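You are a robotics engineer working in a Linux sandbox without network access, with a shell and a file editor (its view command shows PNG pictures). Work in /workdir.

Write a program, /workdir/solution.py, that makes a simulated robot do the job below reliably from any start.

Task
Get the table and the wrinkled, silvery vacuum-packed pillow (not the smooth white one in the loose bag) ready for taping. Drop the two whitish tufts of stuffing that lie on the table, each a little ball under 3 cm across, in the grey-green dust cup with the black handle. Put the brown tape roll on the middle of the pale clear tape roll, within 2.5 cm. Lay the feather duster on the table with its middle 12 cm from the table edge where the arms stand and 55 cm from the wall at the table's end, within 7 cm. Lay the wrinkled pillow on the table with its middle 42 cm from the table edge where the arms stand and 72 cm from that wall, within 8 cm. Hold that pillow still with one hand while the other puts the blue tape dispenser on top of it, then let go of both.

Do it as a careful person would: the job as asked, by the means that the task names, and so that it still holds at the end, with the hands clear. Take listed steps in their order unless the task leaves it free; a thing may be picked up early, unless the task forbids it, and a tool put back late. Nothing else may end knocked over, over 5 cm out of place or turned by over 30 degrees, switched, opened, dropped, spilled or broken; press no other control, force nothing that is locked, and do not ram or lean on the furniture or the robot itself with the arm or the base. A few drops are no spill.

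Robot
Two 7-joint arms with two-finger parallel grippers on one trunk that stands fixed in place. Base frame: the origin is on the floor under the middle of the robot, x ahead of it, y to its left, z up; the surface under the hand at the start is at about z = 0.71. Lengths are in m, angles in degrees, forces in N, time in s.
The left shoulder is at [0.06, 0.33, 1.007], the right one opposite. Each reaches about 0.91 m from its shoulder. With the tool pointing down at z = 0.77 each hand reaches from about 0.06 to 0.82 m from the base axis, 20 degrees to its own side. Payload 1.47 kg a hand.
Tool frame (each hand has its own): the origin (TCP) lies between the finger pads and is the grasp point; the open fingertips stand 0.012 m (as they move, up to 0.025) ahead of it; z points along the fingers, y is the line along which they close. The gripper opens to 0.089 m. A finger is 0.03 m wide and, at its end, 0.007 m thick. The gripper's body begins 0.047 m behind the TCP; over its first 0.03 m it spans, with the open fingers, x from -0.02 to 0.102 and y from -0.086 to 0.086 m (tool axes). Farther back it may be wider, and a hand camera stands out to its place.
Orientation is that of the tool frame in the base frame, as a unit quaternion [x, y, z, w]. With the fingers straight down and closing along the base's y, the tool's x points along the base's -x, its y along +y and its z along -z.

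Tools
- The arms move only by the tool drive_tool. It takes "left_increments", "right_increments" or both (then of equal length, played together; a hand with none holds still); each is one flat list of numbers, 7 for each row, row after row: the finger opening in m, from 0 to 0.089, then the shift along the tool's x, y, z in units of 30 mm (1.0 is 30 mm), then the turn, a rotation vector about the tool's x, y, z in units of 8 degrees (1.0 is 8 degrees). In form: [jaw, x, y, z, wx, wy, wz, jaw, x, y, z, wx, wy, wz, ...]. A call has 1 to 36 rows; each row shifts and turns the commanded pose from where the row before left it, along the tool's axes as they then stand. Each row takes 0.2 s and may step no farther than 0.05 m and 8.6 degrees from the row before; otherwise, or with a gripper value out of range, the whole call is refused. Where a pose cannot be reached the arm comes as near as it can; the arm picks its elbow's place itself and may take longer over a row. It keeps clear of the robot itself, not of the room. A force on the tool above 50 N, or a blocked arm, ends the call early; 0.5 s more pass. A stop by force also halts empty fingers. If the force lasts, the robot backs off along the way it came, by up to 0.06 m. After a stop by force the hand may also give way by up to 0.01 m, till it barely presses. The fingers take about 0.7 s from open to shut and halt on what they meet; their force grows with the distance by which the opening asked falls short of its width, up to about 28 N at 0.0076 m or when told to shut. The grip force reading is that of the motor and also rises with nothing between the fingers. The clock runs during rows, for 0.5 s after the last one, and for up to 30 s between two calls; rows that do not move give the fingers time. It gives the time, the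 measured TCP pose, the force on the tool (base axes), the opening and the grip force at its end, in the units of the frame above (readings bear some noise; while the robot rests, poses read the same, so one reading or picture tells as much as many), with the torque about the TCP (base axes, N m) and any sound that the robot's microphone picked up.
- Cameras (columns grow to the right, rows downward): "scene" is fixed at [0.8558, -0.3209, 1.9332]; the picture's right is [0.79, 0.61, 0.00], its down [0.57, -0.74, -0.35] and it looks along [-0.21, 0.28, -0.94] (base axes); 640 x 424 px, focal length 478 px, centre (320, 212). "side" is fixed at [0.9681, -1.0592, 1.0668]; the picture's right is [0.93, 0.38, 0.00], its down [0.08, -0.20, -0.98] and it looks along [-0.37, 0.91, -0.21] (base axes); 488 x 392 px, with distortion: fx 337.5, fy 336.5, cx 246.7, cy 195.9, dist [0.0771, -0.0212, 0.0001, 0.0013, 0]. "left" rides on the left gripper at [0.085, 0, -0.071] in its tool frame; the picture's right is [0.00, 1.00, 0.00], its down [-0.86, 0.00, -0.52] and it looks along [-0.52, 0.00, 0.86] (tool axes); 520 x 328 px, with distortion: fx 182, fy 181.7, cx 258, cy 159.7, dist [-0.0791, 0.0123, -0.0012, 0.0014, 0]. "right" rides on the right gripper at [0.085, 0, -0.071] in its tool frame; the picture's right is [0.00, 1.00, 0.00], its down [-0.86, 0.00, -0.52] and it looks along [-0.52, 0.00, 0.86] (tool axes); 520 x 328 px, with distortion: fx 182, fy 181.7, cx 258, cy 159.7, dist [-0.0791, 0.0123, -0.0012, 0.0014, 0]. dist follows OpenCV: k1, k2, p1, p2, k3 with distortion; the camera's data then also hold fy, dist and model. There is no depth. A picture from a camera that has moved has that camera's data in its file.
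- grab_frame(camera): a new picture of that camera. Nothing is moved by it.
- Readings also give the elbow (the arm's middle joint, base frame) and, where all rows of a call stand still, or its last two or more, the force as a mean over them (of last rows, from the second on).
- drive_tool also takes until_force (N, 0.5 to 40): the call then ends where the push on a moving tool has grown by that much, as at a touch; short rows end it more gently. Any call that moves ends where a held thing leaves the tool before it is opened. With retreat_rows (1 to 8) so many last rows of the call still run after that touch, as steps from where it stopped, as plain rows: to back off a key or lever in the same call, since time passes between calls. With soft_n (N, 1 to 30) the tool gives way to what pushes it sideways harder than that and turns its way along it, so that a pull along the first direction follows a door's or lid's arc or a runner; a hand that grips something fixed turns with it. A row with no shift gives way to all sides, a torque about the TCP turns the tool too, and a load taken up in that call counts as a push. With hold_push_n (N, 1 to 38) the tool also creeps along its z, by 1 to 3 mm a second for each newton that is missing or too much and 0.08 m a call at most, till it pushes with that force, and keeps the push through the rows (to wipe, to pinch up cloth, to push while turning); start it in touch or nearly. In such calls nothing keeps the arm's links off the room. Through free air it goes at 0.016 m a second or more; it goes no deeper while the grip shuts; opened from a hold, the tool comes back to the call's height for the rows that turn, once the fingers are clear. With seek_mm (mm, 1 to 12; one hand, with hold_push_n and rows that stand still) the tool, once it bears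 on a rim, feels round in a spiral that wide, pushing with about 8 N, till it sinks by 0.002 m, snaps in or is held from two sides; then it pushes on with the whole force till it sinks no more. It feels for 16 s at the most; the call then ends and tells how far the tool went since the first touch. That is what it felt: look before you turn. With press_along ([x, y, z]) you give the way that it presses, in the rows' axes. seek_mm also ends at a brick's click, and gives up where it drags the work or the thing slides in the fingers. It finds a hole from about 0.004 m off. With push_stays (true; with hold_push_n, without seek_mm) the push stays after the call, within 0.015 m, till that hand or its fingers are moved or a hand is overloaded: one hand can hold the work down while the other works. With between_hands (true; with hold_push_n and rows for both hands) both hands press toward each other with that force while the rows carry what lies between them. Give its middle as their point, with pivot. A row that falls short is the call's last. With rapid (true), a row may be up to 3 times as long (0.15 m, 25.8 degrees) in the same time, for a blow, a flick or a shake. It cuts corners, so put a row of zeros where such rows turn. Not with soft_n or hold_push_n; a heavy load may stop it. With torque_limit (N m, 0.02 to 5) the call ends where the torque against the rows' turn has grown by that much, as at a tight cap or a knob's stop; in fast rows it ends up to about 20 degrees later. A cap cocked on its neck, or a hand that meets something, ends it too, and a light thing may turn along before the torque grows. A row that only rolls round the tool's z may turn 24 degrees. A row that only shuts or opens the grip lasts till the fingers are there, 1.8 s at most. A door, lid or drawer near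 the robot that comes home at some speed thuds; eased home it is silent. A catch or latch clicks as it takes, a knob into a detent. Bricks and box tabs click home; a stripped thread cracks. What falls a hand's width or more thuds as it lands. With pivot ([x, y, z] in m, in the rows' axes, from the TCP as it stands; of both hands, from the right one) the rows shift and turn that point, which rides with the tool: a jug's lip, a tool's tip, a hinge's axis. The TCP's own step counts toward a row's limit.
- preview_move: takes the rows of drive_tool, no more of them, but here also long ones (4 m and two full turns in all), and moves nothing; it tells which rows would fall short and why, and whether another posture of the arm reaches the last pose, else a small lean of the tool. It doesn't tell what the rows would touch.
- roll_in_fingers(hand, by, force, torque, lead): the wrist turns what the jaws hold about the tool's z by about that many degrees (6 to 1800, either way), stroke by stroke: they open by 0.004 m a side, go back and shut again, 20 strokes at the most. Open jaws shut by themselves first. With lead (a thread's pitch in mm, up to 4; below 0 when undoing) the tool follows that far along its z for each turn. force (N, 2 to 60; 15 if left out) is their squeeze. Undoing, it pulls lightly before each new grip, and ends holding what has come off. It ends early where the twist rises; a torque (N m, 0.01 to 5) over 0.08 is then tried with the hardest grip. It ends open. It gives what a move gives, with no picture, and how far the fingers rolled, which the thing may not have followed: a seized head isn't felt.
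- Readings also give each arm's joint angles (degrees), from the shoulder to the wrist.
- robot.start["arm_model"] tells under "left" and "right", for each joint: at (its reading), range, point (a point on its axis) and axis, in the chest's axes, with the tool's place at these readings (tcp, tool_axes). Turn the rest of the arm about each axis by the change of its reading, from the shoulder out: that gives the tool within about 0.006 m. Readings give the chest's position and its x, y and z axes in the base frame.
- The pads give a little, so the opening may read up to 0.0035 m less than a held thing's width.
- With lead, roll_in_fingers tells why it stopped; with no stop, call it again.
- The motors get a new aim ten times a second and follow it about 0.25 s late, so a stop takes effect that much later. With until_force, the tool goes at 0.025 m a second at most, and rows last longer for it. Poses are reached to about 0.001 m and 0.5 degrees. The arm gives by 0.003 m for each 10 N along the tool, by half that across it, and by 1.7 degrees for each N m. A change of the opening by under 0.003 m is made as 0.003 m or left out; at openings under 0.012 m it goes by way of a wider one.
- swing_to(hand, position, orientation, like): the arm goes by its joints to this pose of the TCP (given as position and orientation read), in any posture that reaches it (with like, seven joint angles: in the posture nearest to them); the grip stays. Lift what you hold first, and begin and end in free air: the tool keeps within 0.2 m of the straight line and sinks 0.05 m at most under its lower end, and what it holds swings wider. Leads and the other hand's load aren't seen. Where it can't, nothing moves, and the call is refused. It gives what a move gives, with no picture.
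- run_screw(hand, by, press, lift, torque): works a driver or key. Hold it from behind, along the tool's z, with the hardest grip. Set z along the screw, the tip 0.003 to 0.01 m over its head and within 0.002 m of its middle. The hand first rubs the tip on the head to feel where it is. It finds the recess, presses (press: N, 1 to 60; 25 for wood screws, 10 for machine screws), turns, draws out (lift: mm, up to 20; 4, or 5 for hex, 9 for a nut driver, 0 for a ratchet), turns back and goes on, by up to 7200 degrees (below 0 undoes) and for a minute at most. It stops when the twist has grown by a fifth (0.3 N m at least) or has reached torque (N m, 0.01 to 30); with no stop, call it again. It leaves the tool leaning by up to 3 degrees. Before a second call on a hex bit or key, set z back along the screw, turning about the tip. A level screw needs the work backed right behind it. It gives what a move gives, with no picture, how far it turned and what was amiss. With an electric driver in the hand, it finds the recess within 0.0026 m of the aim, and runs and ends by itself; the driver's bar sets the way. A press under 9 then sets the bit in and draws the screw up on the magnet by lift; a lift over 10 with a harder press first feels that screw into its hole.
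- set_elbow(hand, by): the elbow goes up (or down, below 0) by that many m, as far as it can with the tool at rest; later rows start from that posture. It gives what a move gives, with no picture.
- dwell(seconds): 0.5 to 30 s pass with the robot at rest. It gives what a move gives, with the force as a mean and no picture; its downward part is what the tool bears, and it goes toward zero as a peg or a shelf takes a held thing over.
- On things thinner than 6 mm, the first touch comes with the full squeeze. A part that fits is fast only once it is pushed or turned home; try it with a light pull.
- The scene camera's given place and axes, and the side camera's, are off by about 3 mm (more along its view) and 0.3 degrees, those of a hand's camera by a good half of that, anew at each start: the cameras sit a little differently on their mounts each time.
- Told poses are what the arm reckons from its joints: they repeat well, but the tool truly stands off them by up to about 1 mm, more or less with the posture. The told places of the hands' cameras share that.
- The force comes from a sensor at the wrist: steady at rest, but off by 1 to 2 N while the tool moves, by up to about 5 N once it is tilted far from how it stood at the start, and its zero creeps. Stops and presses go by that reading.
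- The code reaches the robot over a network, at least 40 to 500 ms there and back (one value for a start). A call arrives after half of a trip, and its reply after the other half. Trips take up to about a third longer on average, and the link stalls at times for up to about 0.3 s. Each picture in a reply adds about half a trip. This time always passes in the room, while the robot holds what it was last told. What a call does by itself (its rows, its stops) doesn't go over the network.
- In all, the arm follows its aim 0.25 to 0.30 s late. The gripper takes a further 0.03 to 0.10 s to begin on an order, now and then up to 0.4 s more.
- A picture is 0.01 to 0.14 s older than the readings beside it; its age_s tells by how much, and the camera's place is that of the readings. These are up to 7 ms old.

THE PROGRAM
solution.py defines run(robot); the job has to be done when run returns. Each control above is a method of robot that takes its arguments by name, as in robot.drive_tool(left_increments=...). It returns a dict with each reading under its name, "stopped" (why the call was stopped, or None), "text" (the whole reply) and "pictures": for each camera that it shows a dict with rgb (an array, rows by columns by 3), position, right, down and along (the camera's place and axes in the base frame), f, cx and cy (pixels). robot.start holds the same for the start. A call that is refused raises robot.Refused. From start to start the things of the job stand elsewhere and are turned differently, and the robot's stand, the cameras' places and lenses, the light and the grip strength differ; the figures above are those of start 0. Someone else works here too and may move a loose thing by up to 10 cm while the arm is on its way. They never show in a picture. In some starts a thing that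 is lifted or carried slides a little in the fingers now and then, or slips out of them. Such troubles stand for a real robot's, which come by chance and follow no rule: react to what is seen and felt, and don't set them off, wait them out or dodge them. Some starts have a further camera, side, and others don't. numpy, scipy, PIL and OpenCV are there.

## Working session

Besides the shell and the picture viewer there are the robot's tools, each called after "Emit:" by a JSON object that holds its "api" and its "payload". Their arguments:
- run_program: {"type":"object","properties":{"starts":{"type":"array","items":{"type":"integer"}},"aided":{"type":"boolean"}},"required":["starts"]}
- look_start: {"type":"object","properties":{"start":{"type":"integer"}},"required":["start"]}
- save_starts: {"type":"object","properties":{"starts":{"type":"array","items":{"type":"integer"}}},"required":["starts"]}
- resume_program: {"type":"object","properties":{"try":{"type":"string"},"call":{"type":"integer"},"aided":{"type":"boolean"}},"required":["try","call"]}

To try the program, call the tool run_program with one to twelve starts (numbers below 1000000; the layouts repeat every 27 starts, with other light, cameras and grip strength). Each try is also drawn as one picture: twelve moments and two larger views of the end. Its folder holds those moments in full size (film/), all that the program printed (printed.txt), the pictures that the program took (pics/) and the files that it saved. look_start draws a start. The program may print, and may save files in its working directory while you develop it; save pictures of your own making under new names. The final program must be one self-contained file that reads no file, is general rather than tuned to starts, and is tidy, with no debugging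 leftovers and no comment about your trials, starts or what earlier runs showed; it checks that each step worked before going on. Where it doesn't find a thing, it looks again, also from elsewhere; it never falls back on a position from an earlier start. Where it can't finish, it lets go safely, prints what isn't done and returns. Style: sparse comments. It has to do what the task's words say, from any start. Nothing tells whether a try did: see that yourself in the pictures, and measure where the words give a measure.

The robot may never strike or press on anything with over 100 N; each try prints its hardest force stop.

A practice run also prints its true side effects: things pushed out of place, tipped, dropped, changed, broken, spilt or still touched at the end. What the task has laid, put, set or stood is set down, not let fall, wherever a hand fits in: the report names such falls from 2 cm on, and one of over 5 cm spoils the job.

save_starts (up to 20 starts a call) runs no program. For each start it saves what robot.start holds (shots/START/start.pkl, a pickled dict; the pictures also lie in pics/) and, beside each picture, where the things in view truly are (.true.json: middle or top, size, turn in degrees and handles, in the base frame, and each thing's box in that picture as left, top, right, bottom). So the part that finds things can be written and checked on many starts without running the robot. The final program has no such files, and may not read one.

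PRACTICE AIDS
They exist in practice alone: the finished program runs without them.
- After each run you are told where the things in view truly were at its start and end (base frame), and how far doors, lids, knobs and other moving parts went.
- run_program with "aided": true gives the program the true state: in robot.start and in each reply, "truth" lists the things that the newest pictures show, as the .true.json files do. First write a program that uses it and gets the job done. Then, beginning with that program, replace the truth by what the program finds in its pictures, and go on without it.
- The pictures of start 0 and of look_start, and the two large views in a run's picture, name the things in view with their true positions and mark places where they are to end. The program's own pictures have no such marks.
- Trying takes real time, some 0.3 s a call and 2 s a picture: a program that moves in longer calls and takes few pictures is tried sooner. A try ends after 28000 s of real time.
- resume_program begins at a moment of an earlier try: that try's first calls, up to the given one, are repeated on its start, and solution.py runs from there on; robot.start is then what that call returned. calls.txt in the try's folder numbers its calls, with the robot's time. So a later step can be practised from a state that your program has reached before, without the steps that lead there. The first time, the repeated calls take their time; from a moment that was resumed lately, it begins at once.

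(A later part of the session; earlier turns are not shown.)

```bash
cd /workdir; cat src/30_view.py src/40_shapes.py
```

```text
def lightness(rgb):
    return np.log(rgb.mean(2) + 0.05)


def warmth(rgb):
    rgb = cv2.GaussianBlur(rgb, (0, 0), 0.6)
    return (rgb[..., 0] - rgb[..., 2]) / (rgb.sum(2) + 0.15)


def grain(rgb):
    light = lightness(rgb)
    detail = cv2.GaussianBlur(light, (0, 0), 0.8) - cv2.GaussianBlur(light, (0, 0), 3)
    return detail / np.sqrt(cv2.GaussianBlur(detail * detail, (0, 0), 5) + 1e-4)


def brownness(rgb):
    return np.clip((warmth(rgb) - 0.11) / 0.08, 0, 1)


def paleness(rgb):
    return np.clip((warmth(rgb) - 0.02) / 0.05, 0, 1) * (1 - cv2.dilate(brownness(rgb), np.ones((5, 5))) ** 2)


# Each channel is scaled so that a clear step in it is about 1.
CHANNELS = {
    "light": lambda rgb: lightness(rgb) / 0.25,
    "brown": brownness,
    "pale": paleness,
    "blue": lambda rgb: np.clip((-warmth(rgb) - 0.04) / 0.055, 0, 1),
    "grain": grain,
}


class View:
    """A picture with its camera, the table's colour cast taken out and the robot masked."""

    def __init__(self, picture, camera):
        self.camera = camera
        self.origin = np.array(picture["position"], float)
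        self.axes = np.array([picture["right"], picture["down"], picture["along"]], float)
        self.focal = np.array([picture["f"], picture.get("fy", picture["f"])], float)
        self.centre = np.array([picture["cx"], picture["cy"]], float)
        self.dist = np.array(picture.get("dist", np.zeros(5)), float)
        rgb = np.asarray(picture["rgb"], np.float32)
        pixels = rgb[::4, ::4].reshape(-1, 3)
        grey = pixels[(np.ptp(pixels, axis=1) < 0.3 * pixels.max(1)) & (pixels.min(1) > 40) & (pixels.max(1) < 245)]
        self.rgb = rgb / (np.median(grey, axis=0) if len(grey) > 50 else np.float32(128))
        self.free = np.ones(rgb.shape[:2], np.uint8)
        self.channels = {}

    def channel(self, name):
        if name not in self.channels:
            self.channels[name] = np.float32(CHANNELS[name](self.rgb))
        return self.channels[name]

    def project(self, points):
        local = (np.asarray(points, np.float32) - np.float32(self.origin)) @ np.float32(self.axes.T)
        depth = np.maximum(local[..., 2], 1e-3)
        x, y = np.clip(local[..., 0] / depth, -3, 3), np.clip(local[..., 1] / depth, -3, 3)
        k1, k2, p1, p2, k3 = self.dist.tolist()
        r2 = x * x + y * y
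        near = np.minimum(r2, 4.0)
        scale = 1 + near * (k1 + near * (k2 + near * k3))
        u = x * scale + 2 * p1 * x * y + p2 * (r2 + 2 * x * x)
        v = y * scale + p1 * (r2 + 2 * y * y) + 2 * p2 * x * y
        (fx, fy), (cx, cy) = self.focal.tolist(), self.centre.tolist()
        return fx * u + cx, fy * v + cy

    def hide(self, points, margin=3):
        """Masks the convex hull of the points."""
        points = np.asarray(points, float)
        points = points[(points - self.origin) @ self.axes[2] > 0.005]
        if len(points) > 2:
            hull = cv2.convexHull(np.stack(self.project(points), axis=-1).astype(np.int32))
            cv2.fillConvexPoly(self.free, hull, 0)
            cv2.polylines(self.free, [hull], True, 0, 2 * margin)

    def without(self, things):
        """A copy in which these things are masked too."""
        view = copy.copy(self)
        view.free = self.free.copy()
        for thing in things:
            view.hide(thing.hull())
        return view

    def sample(self, image, points):
        """The image's values at a grid of points, and which of them are in sight."""
        u, v = self.project(points)
        seen = cv2.remap(self.free, u, v, cv2.INTER_NEAREST, borderValue=0) > 0
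        return cv2.remap(image, u, v, cv2.INTER_LINEAR, borderMode=cv2.BORDER_REPLICATE), seen


class Grid:
    """A level raster over the table; rows run along x, columns along y."""

    def __init__(self, low, high, cell):
        self.low, self.cell = np.array(low, float), cell
        xs, ys = (np.arange(a, b + cell / 2, cell) for a, b in zip(low, high))
        self.xy = np.stack(np.meshgrid(xs, ys, indexing="ij"), axis=-1).astype(np.float32)

    @classmethod
    def around(cls, centre, half, cell):
        return cls(np.asarray(centre) - half, np.asarray(centre) + half, cell)

    def at(self, height):
        return np.dstack([self.xy, np.full(self.xy.shape[:2], TABLE + height, np.float32)])

    def distance(self, point):
        return np.hypot(self.xy[..., 0] - float(point[0]), self.xy[..., 1] - float(point[1]))

    def blur(self, image, sigma):
        return cv2.GaussianBlur(np.float32(image), (0, 0), sigma / self.cell)

    def disc(self, diameter):
        return cv2.getStructuringElement(cv2.MORPH_ELLIPSE, (int(diameter / self.cell / 2) * 2 + 1,) * 2)

    def steepness(self, view, spread):
        """A weight that favours what the view sees from right above."""
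        return np.exp(-0.5 * (self.distance(view.origin) / (spread * float(view.origin[2] - TABLE))) ** 2)

    def fuse(self, views, channel, height, spread=0.5):
        total, weights = 0.0, 1e-9
        for view in views:
            values, seen = view.sample(view.channel(channel), self.at(height))
            weight = seen * self.steepness(view, spread)
            total, weights = total + weight * values, weights + weight
        return np.float32(total / weights), weights > 1e-4

    def peaks(self, image, apart, count):
        """The best local maxima as (value, row, column)."""
        image, found = image.copy(), []
        for _ in range(count):
            row, column = np.unravel_index(np.argmax(image), image.shape)
            found.append((float(image[row, column]), row, column))
            image[self.distance(self.xy[row, column]) < apart] = -np.inf
        return found


def arc(centre, radius, start, end, count):
    return np.asarray(centre) + radius * heading(np.linspace(start, end, count)).T


def rim_pairs(outline, spacing, gaps):
    """Pairs (inner point, outer point, outward normal) along an anticlockwise outline."""
    outline = np.r_[outline, outline[:1]]
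    run = np.r_[0, np.cumsum(np.linalg.norm(np.diff(outline, axis=0), axis=1))]

    def along(lengths):
        return np.stack([np.interp(lengths % run[-1], run, outline[:, k]) for k in (0, 1)], axis=1)

    stops = np.arange(0, run[-1], spacing)
    normals = turned(along(stops + 0.002) - along(stops - 0.002), -90)
    normals /= np.linalg.norm(normals, axis=1, keepdims=True)
    inner, outer = np.array([gaps[k % len(gaps)] for k in range(len(stops))]).T[..., None]
    return np.stack([along(stops) - inner * normals, along(stops) + outer * normals, normals], axis=1)


def flat_pairs(pairs):
    return np.array([(high, low, (0, 0)) for high, low in pairs], float)


def cup_pairs():
    pairs = []
    for s in (-1, 1):
        for k, u in enumerate(s * np.linspace(0.018, 0.072, 7)):
            gap = (0.003, 0.007)[k % 2]
            pairs += [((u, gap), (u, -gap)), ((0.8 * u, 0.078), (0.8 * u, -0.025 - 0.008 * k))]
        for k, v in enumerate(np.linspace(-0.08, 0.04, 10)):
            pairs.append(((s * (0.013 + 0.004 * (k % 2)), v), (0, v)))
        for u in s * (0.025 + 0.0125 * np.arange(4)):
            pairs += [((u, 0.058), (u, 0.073)), ((u, 0.02), (u, 0.005)), ((u, 0.04), (u + s * 0.006, 0.04))]
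        for angle in np.radians(np.linspace(8, 80, 8)):
            rim = np.array([s * 0.082 * np.cos(angle) ** 0.75, -0.105 * np.sin(angle) ** 0.75])
            pairs.append((rim, 0.91 * rim))
    return flat_pairs(pairs)


def duster_pairs():
    plume = np.array([(-0.21, -0.036), (-0.06, -0.038), (0.01, -0.025), (0.07, -0.006),
                      (0.07, 0.006), (0.01, 0.025), (-0.06, 0.038), (-0.21, 0.036)])
    pairs = [(outer, inner) for inner, outer, _ in rim_pairs(plume, 0.007, [(0.007, 0.007), (0.01, 0.014)])]
    return flat_pairs(pairs + [((u, 0), (u, v)) for u in np.linspace(0.085, 0.19, 10) for v in (-0.022, 0.022)])


class Shape:
    """What a thing looks like from above (pairs of points with a step in one channel) and the room it takes."""

    def __init__(self, name, top, discs, channel=None, level=0.0, pairs=None, least=0.5, grip=None, jaw=None):
        self.name, self.top = name, top
        self.discs = np.array([(*disc, top)[:4] for disc in discs], float)
        self.channel, self.level, self.pairs, self.least = channel, level, pairs, least
        self.grip, self.jaw = grip, jaw
        self.round = len(discs) == 1


class Thing:
    """A shape at its place; a score of zero means that it has to be looked for again."""

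    def __init__(self, shape, place, yaw=0.0, base=0.0, score=1.0):
        self.shape, self.place, self.yaw, self.base, self.score = shape, np.array(place, float), yaw, base, score

    def point(self, local):
        return self.place + turned(local, self.yaw)

    def discs(self):
        """Its footprint as rows of x, y, radius and height of the top."""
        discs = self.shape.discs
        return np.c_[self.point(discs[:, :2]), discs[:, 2], TABLE + self.base + discs[:, 3]]

    def hull(self):
        rims = np.concatenate([arc((x, y), radius, 0, 330, 12) for x, y, radius, _ in self.discs()])
        return np.concatenate([np.c_[rims, np.full(len(rims), TABLE + z)] for z in (0, self.base + self.shape.top)])


GAPS = [(0.002, 0.002), (0.005, 0.005), (0.009, 0.009)]
RING = rim_pairs(arc((0, 0), 0.052, 0, 355, 72), 0.0045, GAPS)
HUB = np.array([0.002, -0.032])
PLATE = np.r_[arc(HUB, 0.0405, 145, 408, 30), [(0.029, 0.02), (0.022, 0.058), (0.015, 0.068), (-0.003, 0.068),
                                                 (-0.024, 0.042), (-0.029, 0.028), (-0.0315, 0.005)]]

CUP = Shape("dust cup", 0.123, [(u, v, 0.072) for u in (-0.014, 0.014) for v in (-0.036, 0, 0.036)],
            "light", 0.103, cup_pairs(), least=0.45)
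BROWN = Shape("brown roll", 0.048, [(0, 0, 0.052)], "brown", 0.048, RING, grip=(0.008, 0.026), jaw=0.042)
PALE = Shape("pale roll", 0.048, [(0, 0, 0.052)], "pale", 0.048, RING)
DISPENSER = Shape("tape dispenser", 0.06, [(*HUB, 0.05), (-0.003, 0.018, 0.036), (0.004, 0.05, 0.022)],
                  "blue", 0.06, rim_pairs(PLATE, 0.004, [(0.002, 0.002), (0.004, 0.005), (0.005, 0.009)]),
                  least=0.42, grip=(0.005, 0.022), jaw=0.038)
DUSTER = Shape("feather duster", 0.045,
               [(u, 0, np.interp(u, [-0.06, 0.07], [0.04, 0.015])) for u in np.r_[-0.18:0.07:0.03, 0.08:0.21:0.02]],
               "light", 0.02, duster_pairs(), least=0.55, grip=(0.008, 0.06), jaw=0.085)
PILLOW = Shape("wrinkled pillow", 0.066,
               [(u, v * (1 - 0.3 * (u > 0.15)), 0.06) for u in np.linspace(-0.19, 0.19, 9) for v in (-0.07, 0, 0.07)]
               + [(u, -0.044, 0.016, 0.03) for u in (0.26, 0.28, 0.3, 0.32)])
TUFT = Shape("tuft", 0.014, [(0, 0, 0.01)], least=0.35, grip=(0.003, 0.022), jaw=0.05)


def pair_scores(image, seen, pairs, cell, pad):
    """Summed steps and number of pairs in sight, for every cell at least `pad` cells inside the image."""
    rows, columns = image.shape[0] - 2 * pad, image.shape[1] - 2 * pad
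    image = np.where(seen, image, np.float32("nan"))
    total, count = np.zeros((2, rows, columns), np.float32)
    for (a, b), (c, d) in np.rint(pairs[:, :2] / cell).astype(int) + pad:
        step = np.clip(image[a:a + rows, b:b + columns] - image[c:c + rows, d:d + columns], -1, 1)
        known = step == step
        total += np.where(known, step, 0)
        count += known
    return total, count


def padded(shape, grid):
    pad = int(np.linalg.norm(shape.pairs[:, :2], axis=-1).max() / grid.cell) + 2
    return Grid(grid.low - pad * grid.cell, np.float64(grid.xy[-1, -1]) + pad * grid.cell, grid.cell), pad


def refine(thing, views, half, cell, yaws):
    shape = thing.shape
    grid = Grid.around(thing.place, half, cell)
    wide, pad = padded(shape, grid)
    yaws = [0.0] if shape.round else thing.yaw + np.asarray(yaws)
    total, count = np.zeros((2, len(yaws), *grid.xy.shape[:2]))
    for view in views:
        image, seen = view.sample(view.channel(shape.channel), wide.at(thing.base + shape.level))
        for k, yaw in enumerate(yaws):
            pairs = turned(shape.pairs, yaw)
            # A side wall that faces the camera hides the outline there.
            facing = ((view.origin[:2] - thing.place - pairs[:, 0]) * pairs[:, 2]).sum(1) > 0.01
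            steps, known = pair_scores(image, seen, pairs[~facing], cell, pad)
            total[k] += steps
            count[k] += known
    scores = total / np.maximum(count, 0.4 * len(shape.pairs))
    smooth = ndimage.gaussian_filter(scores, (0.6, 0.8, 0.8), mode="nearest")
    k, row, column = np.unravel_index(np.argmax(smooth), scores.shape)
    return Thing(shape, grid.xy[row, column], wrap(yaws[k]), thing.base, float(scores[k, row, column]))


def fit(thing, views):
    """Refines a rough pose in the three views that are nearest to it."""
    def usable(view):
        patch = Grid.around(thing.place, 0.04, 0.02).at(thing.base + thing.shape.level)
        return view.sample(view.free, patch)[1].mean() > 0.3

    views = sorted(filter(usable, views), key=lambda view: np.linalg.norm(view.origin - [*thing.place, TABLE]))[:3]
    return refine(refine(thing, views, 0.016, 0.002, np.arange(-12, 13, 3)), views, 0.004, 0.001, np.arange(-3, 4))


def find(shape, views, low, high, base=0.0, avoid=()):
    """The best match of the shape between two corners of the table, or None."""
    grid = Grid(low, high, 0.004)
    wide, pad = padded(shape, grid)
    image, seen = wide.fuse(views, shape.channel, base + shape.level, spread=0.35)
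    yaws = [0.0] if shape.round else np.arange(0, 360, 10.0)
    scores = []
    for yaw in yaws:
        total, count = pair_scores(image, seen, turned(shape.pairs, yaw), grid.cell, pad)
        scores.append(total / np.maximum(count, 0.8 * len(shape.pairs)))
    best, which = np.max(scores, axis=0), np.argmax(scores, axis=0)
    for other in avoid:
        best[grid.distance(other.place) < 0.06] = -1
    peaks = grid.peaks(best, 0.04, 4)
    found = [fit(Thing(shape, grid.xy[row, column], yaws[which[row, column]], base), views)
             for value, row, column in peaks if value > 0.6 * peaks[0][0]]
    thing = max(found, key=lambda thing: thing.score, default=None)
    return thing if thing and thing.score > shape.least else None
```

```bash
cd /workdir; cat src/50_table.py src/60_room.py
```

```text
def best_line(level, seen, grid, axis):
    """The long line, about square to a base axis, across which the level rises most: (unit normal, offset)."""
    level = np.where(seen, level, np.nan)
    steps = np.clip(np.roll(level, -2, axis) - np.roll(level, 2, axis), -1, 1)[2:-2, 2:-2]
    points, steps = grid.xy[2:-2, 2:-2][np.isfinite(steps)], steps[np.isfinite(steps)]
    lines = []
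    for angle in 90 * axis + np.arange(-8, 8.1, 0.5):
        offsets = points @ heading(angle)
        bins = np.rint((offsets - offsets.min()) / grid.cell).astype(int)
        means = np.bincount(bins, steps) / np.maximum(np.bincount(bins), 0.5 / grid.cell)
        lines.append((means.max(), angle, offsets.min() + means.argmax() * grid.cell))
    step, angle, offset = max(lines)
    if step < 0.25:
        raise Failed("the table's edge or the wall was not seen")
    return heading(angle), offset


class Table:
    """The table's near edge and the wall at its end."""

    def __init__(self, views):
        grid = Grid((0.0, -0.6), (0.4, 0.5), 0.003)
        light, seen = grid.fuse(views, "light", 0.0)
        level = np.clip(light, -3, -1) / 2 - grid.fuse(views, "brown", 0.0)[0]
        self.outward, self.edge = best_line(level, seen, grid, 0)
        grid = Grid((self.edge + 0.02, 0.4), (1.05, 1.0), 0.003)
        self.wallward, self.wall = best_line(*grid.fuse(views, "light", 0.0), grid, 1)

    def from_edge(self, points):
        return np.asarray(points)[..., :2] @ self.outward - self.edge

    def from_wall(self, points):
        return self.wall - np.asarray(points)[..., :2] @ self.wallward

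    def spot(self, from_edge, from_wall):
        return np.linalg.solve([self.outward, self.wallward], [self.edge + from_edge, self.wall - from_wall])

    def holds(self, points, margin):
        ahead = self.from_edge(points)
        return (ahead > margin) & (ahead < DEPTH - margin) & (self.from_wall(points) > margin)


def agreement(views, grid, height, table):
    """How well the fine texture of each camera's views agrees on a level at that height."""
    points, products, pairs = grid.at(height), 0.0, 0.0
    for camera in {view.camera for view in views}:
        total = squares = weights = weight_squares = np.float32(0)
        for view in (view for view in views if view.camera == camera):
            values, seen = view.sample(view.channel("grain"), points)
            beyond = points + (points - np.float32(view.origin)) * np.float32(height / (view.origin[2] - TABLE - height))
            weight = seen * table.holds(beyond, 0.01) * grid.steepness(view, 0.65)
            total, squares = total + weight * values, squares + (weight * values) ** 2
            weights, weight_squares = weights + weight, weight_squares + weight ** 2
        products, pairs = products + total ** 2 - squares, pairs + weights ** 2 - weight_squares
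    return grid.blur(products, 0.009) / (grid.blur(pairs, 0.009) + 0.01)


def find_pillow(views, table, low, high):
    """The large, finely wrinkled plateau that the views agree on, or None."""
    grid = Grid(low, high, 0.003)
    raised = np.max([agreement(views, grid, height, table) for height in np.arange(0.04, 0.076, 0.005)], axis=0)
    mask = np.uint8(grid.blur(raised - agreement(views, grid, 0.0, table), 0.008) > 0.2)
    labels, count = ndimage.label(cv2.morphologyEx(np.uint8(ndimage.binary_fill_holes(mask)), cv2.MORPH_OPEN, grid.disc(0.11)))
    if not count:
        return None
    points = grid.xy[labels == 1 + np.argmax(np.bincount(labels.ravel())[1:])].astype(float)
    area = len(points) * grid.cell ** 2
    axis = np.linalg.eigh(np.cov(points.T))[1][:, 1]
    pillow = Thing(PILLOW, points.mean(0), bearing(axis * np.sign(axis @ table.wallward)), score=area)
    return pillow if 0.07 < area < 0.17 else None


def find_clutter(views, table):
    """Discs over the large white bundles that are no part of the job."""
    grid = Grid((table.edge, -1.0), (table.edge + DEPTH, table.wall + 0.05), 0.01)
    levels = []
    for view in views:
        light, seen = view.sample(cv2.blur(view.channel("light"), (7, 7)), grid.at(0.03))
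        levels.append(np.where(seen & (grid.distance(view.origin) < 0.55), light, np.inf))
    dimmest = np.min(levels, axis=0)
    white = np.uint8((dimmest > 0.25) & np.isfinite(dimmest) & table.holds(grid.xy, 0.0))
    middles = grid.xy[::3, ::3][cv2.erode(white, grid.disc(0.09))[::3, ::3] > 0]
    return np.c_[middles, np.tile([0.055, TABLE + 0.15], (len(middles), 1))]


def ring_around(image, grid, radius):
    shifts = np.rint(arc((0, 0), radius, 0, 330, 12) / grid.cell).astype(int)
    return np.array([np.roll(image, tuple(shift), (0, 1)) for shift in shifts])


def find_tufts(views, table, low, high, count):
    """The small spots that are brighter than plain table on all sides, best first."""
    grid = Grid(low, high, 0.0015)
    total = weights = np.zeros(grid.xy.shape[:2], np.float32)
    for view in views:
        light, seen = view.sample(view.channel("light"), grid.at(0.007))
        light = grid.blur(cv2.morphologyEx(light, cv2.MORPH_OPEN, grid.disc(0.0065)), 0.0015)
        ring = ring_around(light, grid, 0.013)
        # Against the lamp's glare a tuft does not stand out, so such views have no say there.
        weight = cv2.erode(np.uint8(seen), grid.disc(0.024), borderValue=0) * grid.steepness(view, 0.5)
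        weight *= np.clip(1 - ring.mean(0), 0.02, 1)
        total = total + weight * np.clip(grid.blur(light, 0.002) - ring.max(0), -0.3, 1.2)
        weights = weights + weight
    scores = total / (weights + 0.15) * table.holds(grid.xy, 0.015)
    return [Thing(TUFT, grid.xy[row, column], score=value) for value, row, column in grid.peaks(scores, 0.018, count)]


def hanging(thing):
    """A thing as rows of x, y, radius and the height of its underside."""
    return np.c_[thing.discs()[:, :3], np.full(len(thing.shape.discs), TABLE + thing.base)]


def hand_body(pose, jaw, load=None):
    points = pose[:3] + gripper_points(jaw) @ tool_axes(*pose[3:]).T
    body = np.c_[points[:, :2], np.zeros(len(points)), points[:, 2]]
    return np.r_[body, hanging(load.thing(pose))] if load else body


def gaps(body, discs):
    """Sideways and upward room between each part of a body and each disc near it."""
    discs = discs[np.linalg.norm(discs[:, :2] - body[:, :2].mean(0), axis=1) < 0.6]
    sideways = np.hypot(body[:, :1] - discs[:, 0], body[:, 1:2] - discs[:, 1]) - body[:, 2:3] - discs[:, 2]
    return sideways, body[:, 3:] - discs[:, 3]


def clearance(body, discs):
    return float(np.maximum(*gaps(body, discs)).min(initial=1.0))


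def spread(needs, path, slope):
    """The least profile along a path that meets each need and changes no faster than the slope."""
    steps = np.linalg.norm(np.diff(path, axis=0) * [1, 1, 0, 0.002, 0], axis=1)
    run = np.r_[0, np.cumsum(steps)]
    return np.maximum((np.asarray(needs) - slope * np.abs(run[:, None] - run)).max(1), 0)


def offsets(radius, step):
    ticks = np.arange(-int(radius / step), int(radius / step) + 1) * step
    return [np.array(pair) for pair in itertools.product(ticks, ticks) if np.hypot(*pair) <= radius + 1e-6]


class Room:
    """Where everything is, and ways for a hand that keep clear of it."""

    def __init__(self, table, clutter, things):
        self.table, self.clutter, self.things = table, clutter, things
        self.tufts = []

    def enter(self, thing):
        if thing.shape is TUFT:
            self.tufts.insert(0, thing)
        else:
            self.things[thing.shape] = thing

    def doubt(self, *shapes):
        for shape in set(shapes) & set(self.things):
            self.things[shape].score = 0.0

    def obstacles(self, *spared):
        things = [thing for thing in [*self.things.values(), *self.tufts] if thing.shape not in spared]
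        return np.concatenate([self.clutter, *(thing.discs() for thing in things)])

    def wall_room(self, pose, body):
        wrist = pose[:3] - np.outer([0.12, 0.28], tool_axes(*pose[3:])[:, 2])
        return min((self.table.from_wall(body) - body[:, 2]).min(), self.table.from_wall(wrist).min() - 0.065)

    def reaches(self, hand, pose):
        joints = hand.linkage.posture(pose) if distance(pose, hand.linkage.shoulder) > 0.17 else None
        return joints is not None and self.table.from_wall(hand.linkage.forward(joints)[2][3]) > ELBOW_ROOM

    def choose(self, hand, options, jaw, obstacles, load=None, hover=0.07):
        """Of options (cost, pose, ...), the cheapest with room around it that the hand reaches: (room, pose)."""
        rated = []
        for cost, pose, *_ in options:
            pose = hand.linkage.unwound(pose)
            twist = abs(pose[3] - hand.linkage.azimuth(pose))
            if twist < 145:
                body = hand_body(pose, jaw, load)
                room = min(clearance(body, obstacles), self.wall_room(pose, body))
                rated.append((cost + 3 * max(0.03 - room, 0) + 0.01 * (twist / 145) ** 4, room, pose))
        for _, room, pose in sorted(rated, key=lambda entry: entry[0]):
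            if room > 0 and self.reaches(hand, pose) and self.reaches(hand, raised(pose, hover)):
                return room, pose
        return -1.0, None

    def lookout(self, hand, pose, lift, back):
        """A pose over the given one, drawn back so that the camera sees past the fingers if there is room."""
        options = [(1 - share + 5 * more, raised(pose, lift + more) - [*(share * back * heading(pose[3])), 0, 0, 0])
                   for share in (1, 0.6, 0.3, 0) for more in (0, 0.04, 0.08)]
        chosen = self.choose(hand, options, hand.jaw, self.obstacles(), hand.load, hover=0)[1]
        return raised(pose, lift) if chosen is None else chosen

    def outward_push(self, hand, pose, radius):
        """How much farther from the shoulder a pose has to be, also lest the elbow swing back into the wall."""
        linkage = hand.linkage
        spoke = np.r_[heading(linkage.azimuth(pose)), 0, 0, 0]
        least = max(radius - distance(pose, linkage.shoulder), 0)
        return next((push for push in least + np.arange(0, 0.15, 0.01)
                     if self.table.from_wall(linkage.elbow(raised(pose, 0.05) + push * spoke)) > ELBOW_ROOM + 0.01), least)

    def route(self, hand, goal, beside, above):
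        """Poses up to the goal that keep off the wall and the shoulder and rise only over what is in the way."""
        ends = hand.pose, hand.linkage.unwound(goal)
        path, shoulder = polyline(ends, 0.02), hand.linkage.shoulder
        radius = min(0.28, *(distance(end, shoulder) for end in ends))
        pushes = spread([self.outward_push(hand, pose, radius) for pose in path], path, 1.0)
        path[:, :2] += [push * heading(hand.linkage.azimuth(pose)) for push, pose in zip(pushes, path)]
        rooms = np.array([self.wall_room(pose, hand_body(pose, hand.jaw, hand.load)) for pose in path])
        path[:, :2] -= np.outer(spread(min(0.03, rooms[0], rooms[-1]) - rooms, path, 1.0), self.table.wallward)
        path, obstacles, needs = polyline([ends[0], *path, ends[1]], 0.021), self.obstacles(), []
        for pose in path:
            sideways, upward = gaps(hand_body(pose, hand.jaw, hand.load), obstacles)
            needs.append((above - upward[sideways < beside]).max(initial=0))
        path[:, 2] += spread(needs, path, 1.5)
        return thinned([ends[0], *path, ends[1]])


def thinned(poses):
    """The corners of a path, without its first pose."""
    points = np.array(poses) * POSE_SCALE
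    chord = points[-1] - points[0]
    along = np.clip((points - points[0]) @ chord / (chord @ chord + 1e-12), 0, 1)
    off = np.linalg.norm(points - points[0] - np.outer(along, chord), axis=1)
    if off.max() < 0.002:
        return [poses[-1]]
    return thinned(poses[:off.argmax() + 1]) + thinned(poses[off.argmax():])


def wall_grips(thing, centre, radius, angles, tips):
    """Poses with one finger inside a ring and one outside."""
    return [(abs(lean) / 1500 + cost,
             [*(thing.point(centre) + radius * heading(angle)), tool_height(thing.base + tips, lean), angle + side, lean])
            for angle, cost in angles for side in (-90, 90) for lean in (0, 10, -10, 20, -20)]


def grips(thing):
    """Ways (cost, pose) to take hold of a thing."""
    if thing.shape is BROWN:
        return wall_grips(thing, (0, 0), 0.043, [(angle, 0) for angle in range(0, 360, 15)], 0.012)
    if thing.shape is DISPENSER:
        # This part of the hub is away from the brake lever and the blade.
        return wall_grips(thing, HUB, 0.039, [(thing.yaw + a, abs(a + 15) / 3000) for a in range(-60, 1, 15)], 0.024)
    if thing.shape is DUSTER:
        return [(lean / 2500 + abs(u + 0.06) / 2, [*thing.point((u, 0)), tool_height(thing.base + 0.004, lean), thing.yaw + side, lean])
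                for u in np.arange(-0.04, -0.18, -0.02) for side in (0, 180) for lean in (0, 10, 20, 28, 36, 44)]
    return [(abs(lean) / 1000 + abs(wrap(yaw - 20)) / 20000, [*thing.place, tool_height(thing.base + 0.0005, lean), yaw, lean])
            for yaw in range(0, 360, 15) for lean in (0, 12, 24, 36, -10, -20)]


def vantages(hand, point, height):
    """Poses (cost, pose) with the camera about over a point."""
    azimuth = hand.linkage.azimuth(point)
    return [(abs(back) / 3 + abs(turn) / 9000 + abs(azimuth + turn - hand.pose[3]) / 6000 + lean / 3000,
             [*(point - back * heading(azimuth) - 0.05 * heading(azimuth + turn)), height, azimuth + turn, lean])
            for back in (0, 0.06, 0.12, 0.2, -0.07, -0.14) for turn in (0, -60, 60, -120, 120) for lean in (10, 22, 35)]
```

```bash
cd /workdir; cat src/70_job.py
```

```text
DUSTER_GOAL, PILLOW_GOAL = (0.12, 0.55), (0.42, 0.72)
PARKED = {"left": (0.38, 0.33, 1.03, 0, 10), "right": (0.38, -0.40, 1.03, 0, 10)}
SURVEY = {
    "right": [(0.36, -0.08, 0.96, 140, 12), (0.34, -0.30, 0.96, 110, 10), (0.32, -0.56, 0.96, 75, 10),
              (0.44, -0.52, 0.95, 0, 15), (0.61, -0.55, 0.95, 0, 22), (0.62, -0.32, 0.95, 0, 22),
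              (0.80, -0.30, 0.96, 0, 35), (0.79, -0.08, 0.96, 0, 35), (0.61, -0.10, 0.95, 0, 22),
              (0.44, -0.10, 0.95, 0, 15), (0.44, -0.31, 0.95, 0, 15)],
    "left": [(0.40, 0.33, 0.95, 0, 10), (0.40, 0.11, 0.95, 0, 10), (0.61, 0.11, 0.95, 0, 22),
             (0.80, 0.12, 0.96, 0, 35), (0.83, 0.33, 0.98, 0, 35), (0.62, 0.33, 0.96, 0, 22)],
}
AREA = (0.2, -0.75), (1.05, 0.72)


class Worker:
    """Looks, picks up and puts down, and keeps the room up to date."""

    def __init__(self, robot):
        self.robot, self.room, self.sweeps = robot, None, 0
        self.troubles = Failed, robot.Refused
        readings = dict(robot.start)
        self.left, self.right = Hand(robot, "left", readings), Hand(robot, "right", readings)
        self.hands = self.right, self.left

    def look(self, hand):
        view = View(self.robot.grab_frame(camera=hand.side)["pictures"][hand.side], hand.side)
        for each in self.hands:
            gripper, arm = each.parts()
            for part in gripper + ([] if each is hand else arm):
                view.hide(part)
        return view

    def travel(self, hand, pose):
        if hand.load:
            hand.move(*self.room.route(hand, pose, 0.022, 0.022), step=0.025)
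        else:
            # On a long way the hand also clears things that may have been moved since it last looked.
            beside = np.interp(distance(pose, hand.pose), [0.03, 0.1, 0.15], [0.01, 0.03, 0.11])
            hand.move(*self.room.route(hand, pose, beside, min(beside, 0.035)))

    def park(self, hand):
        if hand.pressing:
            hand.pressing = False
            hand.set_jaw(max(hand.jaw, 0.03))
            hand.move(raised(hand.pose, 0.02), step=0.004)
        if distance(hand.pose, PARKED[hand.side]) > 0.01 or hand.pose[2] < 1.0:
            self.travel(hand, np.array(PARKED[hand.side]))

    def use(self, hand):
        other = self.left if hand is self.right else self.right
        if hand.pressing:
            self.park(hand)
        if not other.pressing:
            self.park(other)
        return hand

    def sweep(self):
        """Pictures of the whole table from both hands, every second time from other places."""
        views, shift = [], (0, -0.04 * (self.sweeps % 2), 0, 0, 0)
        self.sweeps += 1
        for hand in self.hands if self.room else ():
            self.park(hand)
        for hand in self.hands:
            hand.jaw = hand.jaw if hand.load else 0.02
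            for pose in SURVEY[hand.side]:
                hand.move(np.add(pose, shift))
                views.append(self.look(hand))
            hand.move(np.array(PARKED[hand.side]))
        return views

    def survey(self):
        for hand in self.hands:
            hand.set_jaw(0.02)
            first = raised(SURVEY[hand.side][0], 0.06)
            if not hand.swing(first):
                hand.move(first)
        views, things = self.sweep(), {}
        for shape in (CUP, BROWN, DISPENSER, PALE, DUSTER):
            thing = find(shape, views, *AREA, avoid=things.values())
            if thing:
                things[shape] = thing
        views = [view.without(things.values()) for view in views]
        table = Table(views)
        pillow = find_pillow(views, table, *AREA)
        if pillow:
            things[PILLOW] = pillow
            views = [view.without([pillow]) for view in views]
        self.room = Room(table, find_clutter(views, table), things)
        self.left.table = self.right.table = table
        self.note_tufts(views)
        for shape in (CUP, BROWN, DISPENSER, PALE, DUSTER, PILLOW):
            self.known(shape)

    def note_tufts(self, views):
        table = self.room.table
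        spots = find_tufts(views, table, (table.edge, -0.7), (0.88, 0.3), 8)
        self.room.tufts = [spot for spot in spots if spot.score > 0.25]

    def known(self, shape):
        thing = self.room.things.get(shape)
        if thing and thing.score:
            return thing
        return self.locate_pillow() if shape is PILLOW else self.locate(shape)

    def search(self, shape, views, low, high, base):
        # The other rolls have pale parts too.
        others = [thing for thing in self.room.things.values() if shape is PALE and thing.shape in (BROWN, DISPENSER)]
        return find(shape, views, low, high, base, others)

    def update(self, view, wanted=None):
        """Notes what has moved, and returns the wanted thing if it is seen."""
        things, found = self.room.things, None
        stacked = BROWN in things and things[BROWN].base > 0.02
        for shape, thing in list(things.items()):
            if shape is PILLOW or (shape is PALE and stacked) or not thing.score:
                continue
            outline = np.c_[thing.point(shape.pairs[:, 0]), np.full(len(shape.pairs), TABLE + thing.base + shape.level)]
            plain = view.sample(view.free, outline[None])[1].mean() > 0.75 and distance(view.origin, thing.place) < 0.22
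            if plain or shape is wanted:
                seen = self.search(shape, [view], thing.place - 0.13, thing.place + 0.13, thing.base)
                if seen and (shape is wanted or seen.score > shape.least + 0.15):
                    things[shape] = seen
                    found = seen if shape is wanted else found
        return found

    def observe(self, hand, wanted=None):
        """Looks at the load and at what lies around; returns the wanted thing if it is seen."""
        view = self.look(hand)
        if hand.load and hand.load.shape in (BROWN, DISPENSER):
            held = fit(hand.load.thing(hand.pose), [view])
            if held.score > 0.55:
                hand.load = Load(held, hand.pose)
        if hand.load and hand.load.shape is not TUFT:
            view = view.without([hand.load.thing(hand.pose)])
        return self.update(view, wanted)

    def hand_for(self, point):
        return self.use(self.left if point[1] > -0.1 else self.right)

    def look_over(self, hand, point, height=0.95):
        pose = self.room.choose(hand, vantages(hand, np.asarray(point), height), hand.jaw, self.room.obstacles(), hover=0)[1]
        if pose is not None:
            self.travel(hand, pose)
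        return self.look(hand)

    def locate(self, shape):
        """Finds a thing anew: from around its last place, then from all over the table."""
        last = self.room.things.get(shape)
        bases = {0.0, {BROWN: PALE.top, DISPENSER: 0.058, DUSTER: 0.058}.get(shape, 0.0)}

        def best(views, low, high):
            found = [self.search(shape, views, low, high, base) for base in bases]
            return max(filter(None, found), key=lambda thing: thing.score, default=None)

        thing, views = None, []
        if last:
            hand = self.hand_for(last.place)
            for shift in turned([(0, 0), (0.1, 0), (0.05, -0.1), (0.05, 0.1)], hand.linkage.azimuth(last.place)):
                views.append(self.look_over(hand, last.place + shift))
                thing = best(views, last.place - 0.2, last.place + 0.2) if len(views) > 1 else None
                if thing:
                    break
        thing = thing or best(self.sweep(), *AREA)
        if not thing:
            raise Failed(f"the {shape.name} was not found")
        self.room.things[shape] = thing
        return thing

    def locate_pillow(self):
        things, last = self.room.things, self.room.things.get(PILLOW)
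        others = [thing for thing in things.values() if thing is not last and thing.base < 0.03]
        pillow, views = None, []
        if last:
            hand = self.use(self.right)
            for spots in [(-0.13, 0.06), (-0.13, -0.06), (0.13, -0.06), (0.13, 0.06)], [(0, 0.14), (-0.25, 0), (0, -0.14)]:
                views += [self.look_over(hand, last.point(spot), 0.98).without(others) for spot in spots]
                pillow = find_pillow(views, self.room.table, last.place - (0.32, 0.42), last.place + (0.32, 0.42))
                if pillow:
                    break
        if not pillow:
            pillow = find_pillow([view.without(others) for view in self.sweep()], self.room.table, *AREA)
        if not pillow:
            raise Failed("the wrinkled pillow was not found")
        things[PILLOW] = pillow
        return pillow

    def grip_pose(self, hand, thing):
        pose = self.room.choose(hand, grips(thing), thing.shape.jaw, self.grip_obstacles(thing))[1]
        if pose is None:
            raise Failed(f"there is no room to take the {thing.shape.name}")
        return pose

    def grip_obstacles(self, thing):
        beneath = {BROWN: PALE}.get(thing.shape, PILLOW) if thing.base > 0.02 else None
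        return np.r_[self.room.obstacles(thing.shape, beneath), self.pressing_hands()]

    def pressing_hands(self):
        return np.reshape([[*hand.pose[:2], 0.085, 2.0] for hand in self.hands if hand.pressing], (-1, 4))

    def take(self, hand, thing, pose):
        """Goes down from right above a thing, grips it and lifts it a little."""
        shape, above = thing.shape, hand.pose[2]
        hand.move(raised(pose, above - pose[2]))
        if hand.lower(pose[2], 4) and hand.pose[2] > pose[2] + 0.006:
            hand.move(raised(hand.pose, above - hand.pose[2]))
            raise Missed(f"the fingers met something on their way down to the {shape.name}")
        if not shape.grip[0] < hand.set_jaw(0.0) < shape.grip[1]:
            hand.set_jaw(shape.jaw)
            hand.move(raised(hand.pose, above - hand.pose[2]))
            raise Missed(f"the fingers did not close on the {shape.name}")
        hand.load = Load(thing, hand.pose)
        self.room.things.pop(shape, None)
        hand.move(raised(hand.pose, 0.022), step=0.008)

    def pick(self, hand, shape):
        thing = self.known(shape)
        self.use(hand)
        for _ in range(5):
            pose = self.grip_pose(hand, thing)
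            hand.jaw = shape.jaw
            self.travel(hand, raised(pose, TABLE + thing.base + shape.top + 0.065 - pose[2]))
            seen = self.observe(hand, shape)
            if seen and distance(seen.place, thing.place) < 0.015 and (shape.round or abs(wrap(seen.yaw - thing.yaw)) < 12):
                held = Load(thing, pose)
                return self.take(hand, seen, held.pose(seen.place, thing.yaw if shape.round else seen.yaw, seen.base))
            thing = seen or self.locate(shape)
            self.use(hand)
        raise Failed(f"the {shape.name} could not be placed in the picture")

    def release(self, hand):
        thing, hand.load = hand.load.thing(hand.pose), None
        hand.set_jaw(thing.shape.jaw)
        hand.move(raised(hand.pose, thing.shape.top + 0.02), step=0.012)
        return thing

    def put(self, hand, pose):
        """Lowers the load from right above until it rests, and lets go."""
        base = hand.load.thing(pose).base
        hand.move(raised(pose, 0.02), step=0.02)
        hand.rest()
        if not hand.lower(pose[2] - 0.014, 2.5, step=0.0025):
            hand.move(raised(pose, 0.03), step=0.012)
            raise Failed(f"nothing bears the {hand.load.shape.name} there")
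        thing = self.release(hand)
        thing.base = base
        self.room.enter(thing)

    def free_pose(self, hand, keep_out):
        """A pose that sets the load down on free table near the hand."""
        load, table = hand.load, self.room.table
        here = load.thing(hand.pose)
        options = []
        for shift in offsets(0.4, 0.04):
            for turn in (0, -45, 45, -90, 90):
                thing = Thing(load.shape, here.place + shift, here.yaw + turn)
                if table.holds(thing.discs(), 0.06).all() and clearance(hanging(thing), keep_out) > 0.02:
                    room = clearance(hanging(thing), np.r_[keep_out, self.room.obstacles()])
                    options.append((np.hypot(*shift) / 8 + abs(turn) / 9000 + max(0.06 - room, 0), load.pose(thing.place, thing.yaw, 0)))
        options.sort(key=lambda option: option[0])
        return self.room.choose(hand, options[:200], load.shape.jaw, self.room.obstacles(), load)[1]

    def set_aside(self, hand, keep_out=np.zeros((0, 4))):
        for _ in range(3):
            pose = self.free_pose(hand, keep_out)
            if pose is None:
                break
            self.travel(hand, raised(pose, 0.025))
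            self.observe(hand)
            if clearance(hand_body(pose, hand.jaw, hand.load), self.room.obstacles()) > 0:
                return self.put(hand, pose)
        raise Failed(f"there is no free place for the {hand.load.shape.name}")

    def let_go(self, hand):
        """Sets the load down right where it is."""
        hand.lower(hand.load.drop - 0.01, 2.5)
        thing = self.release(hand)
        self.room.enter(Thing(thing.shape, thing.place, thing.yaw, score=0.0))

    def recover(self, trouble):
        """Gets both hands empty and clear after a step went wrong."""
        self.room.doubt(PILLOW)
        for unload in (self.set_aside, self.set_aside, self.let_go, self.let_go):
            if isinstance(trouble, Slipped):
                self.room.enter(Thing(trouble.thing.shape, trouble.thing.place, trouble.thing.yaw, score=0.0))
            try:
                for hand in sorted(self.hands, key=lambda hand: bool(hand.load)):
                    if hand.load:
                        unload(hand)
                    if not hand.pressing:
                        hand.move(raised(hand.pose, np.clip(0.87 - hand.pose[2], 0, 0.1)), step=0.02)
                    self.park(hand)
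                return
            except self.troubles as further:
                trouble = further
```

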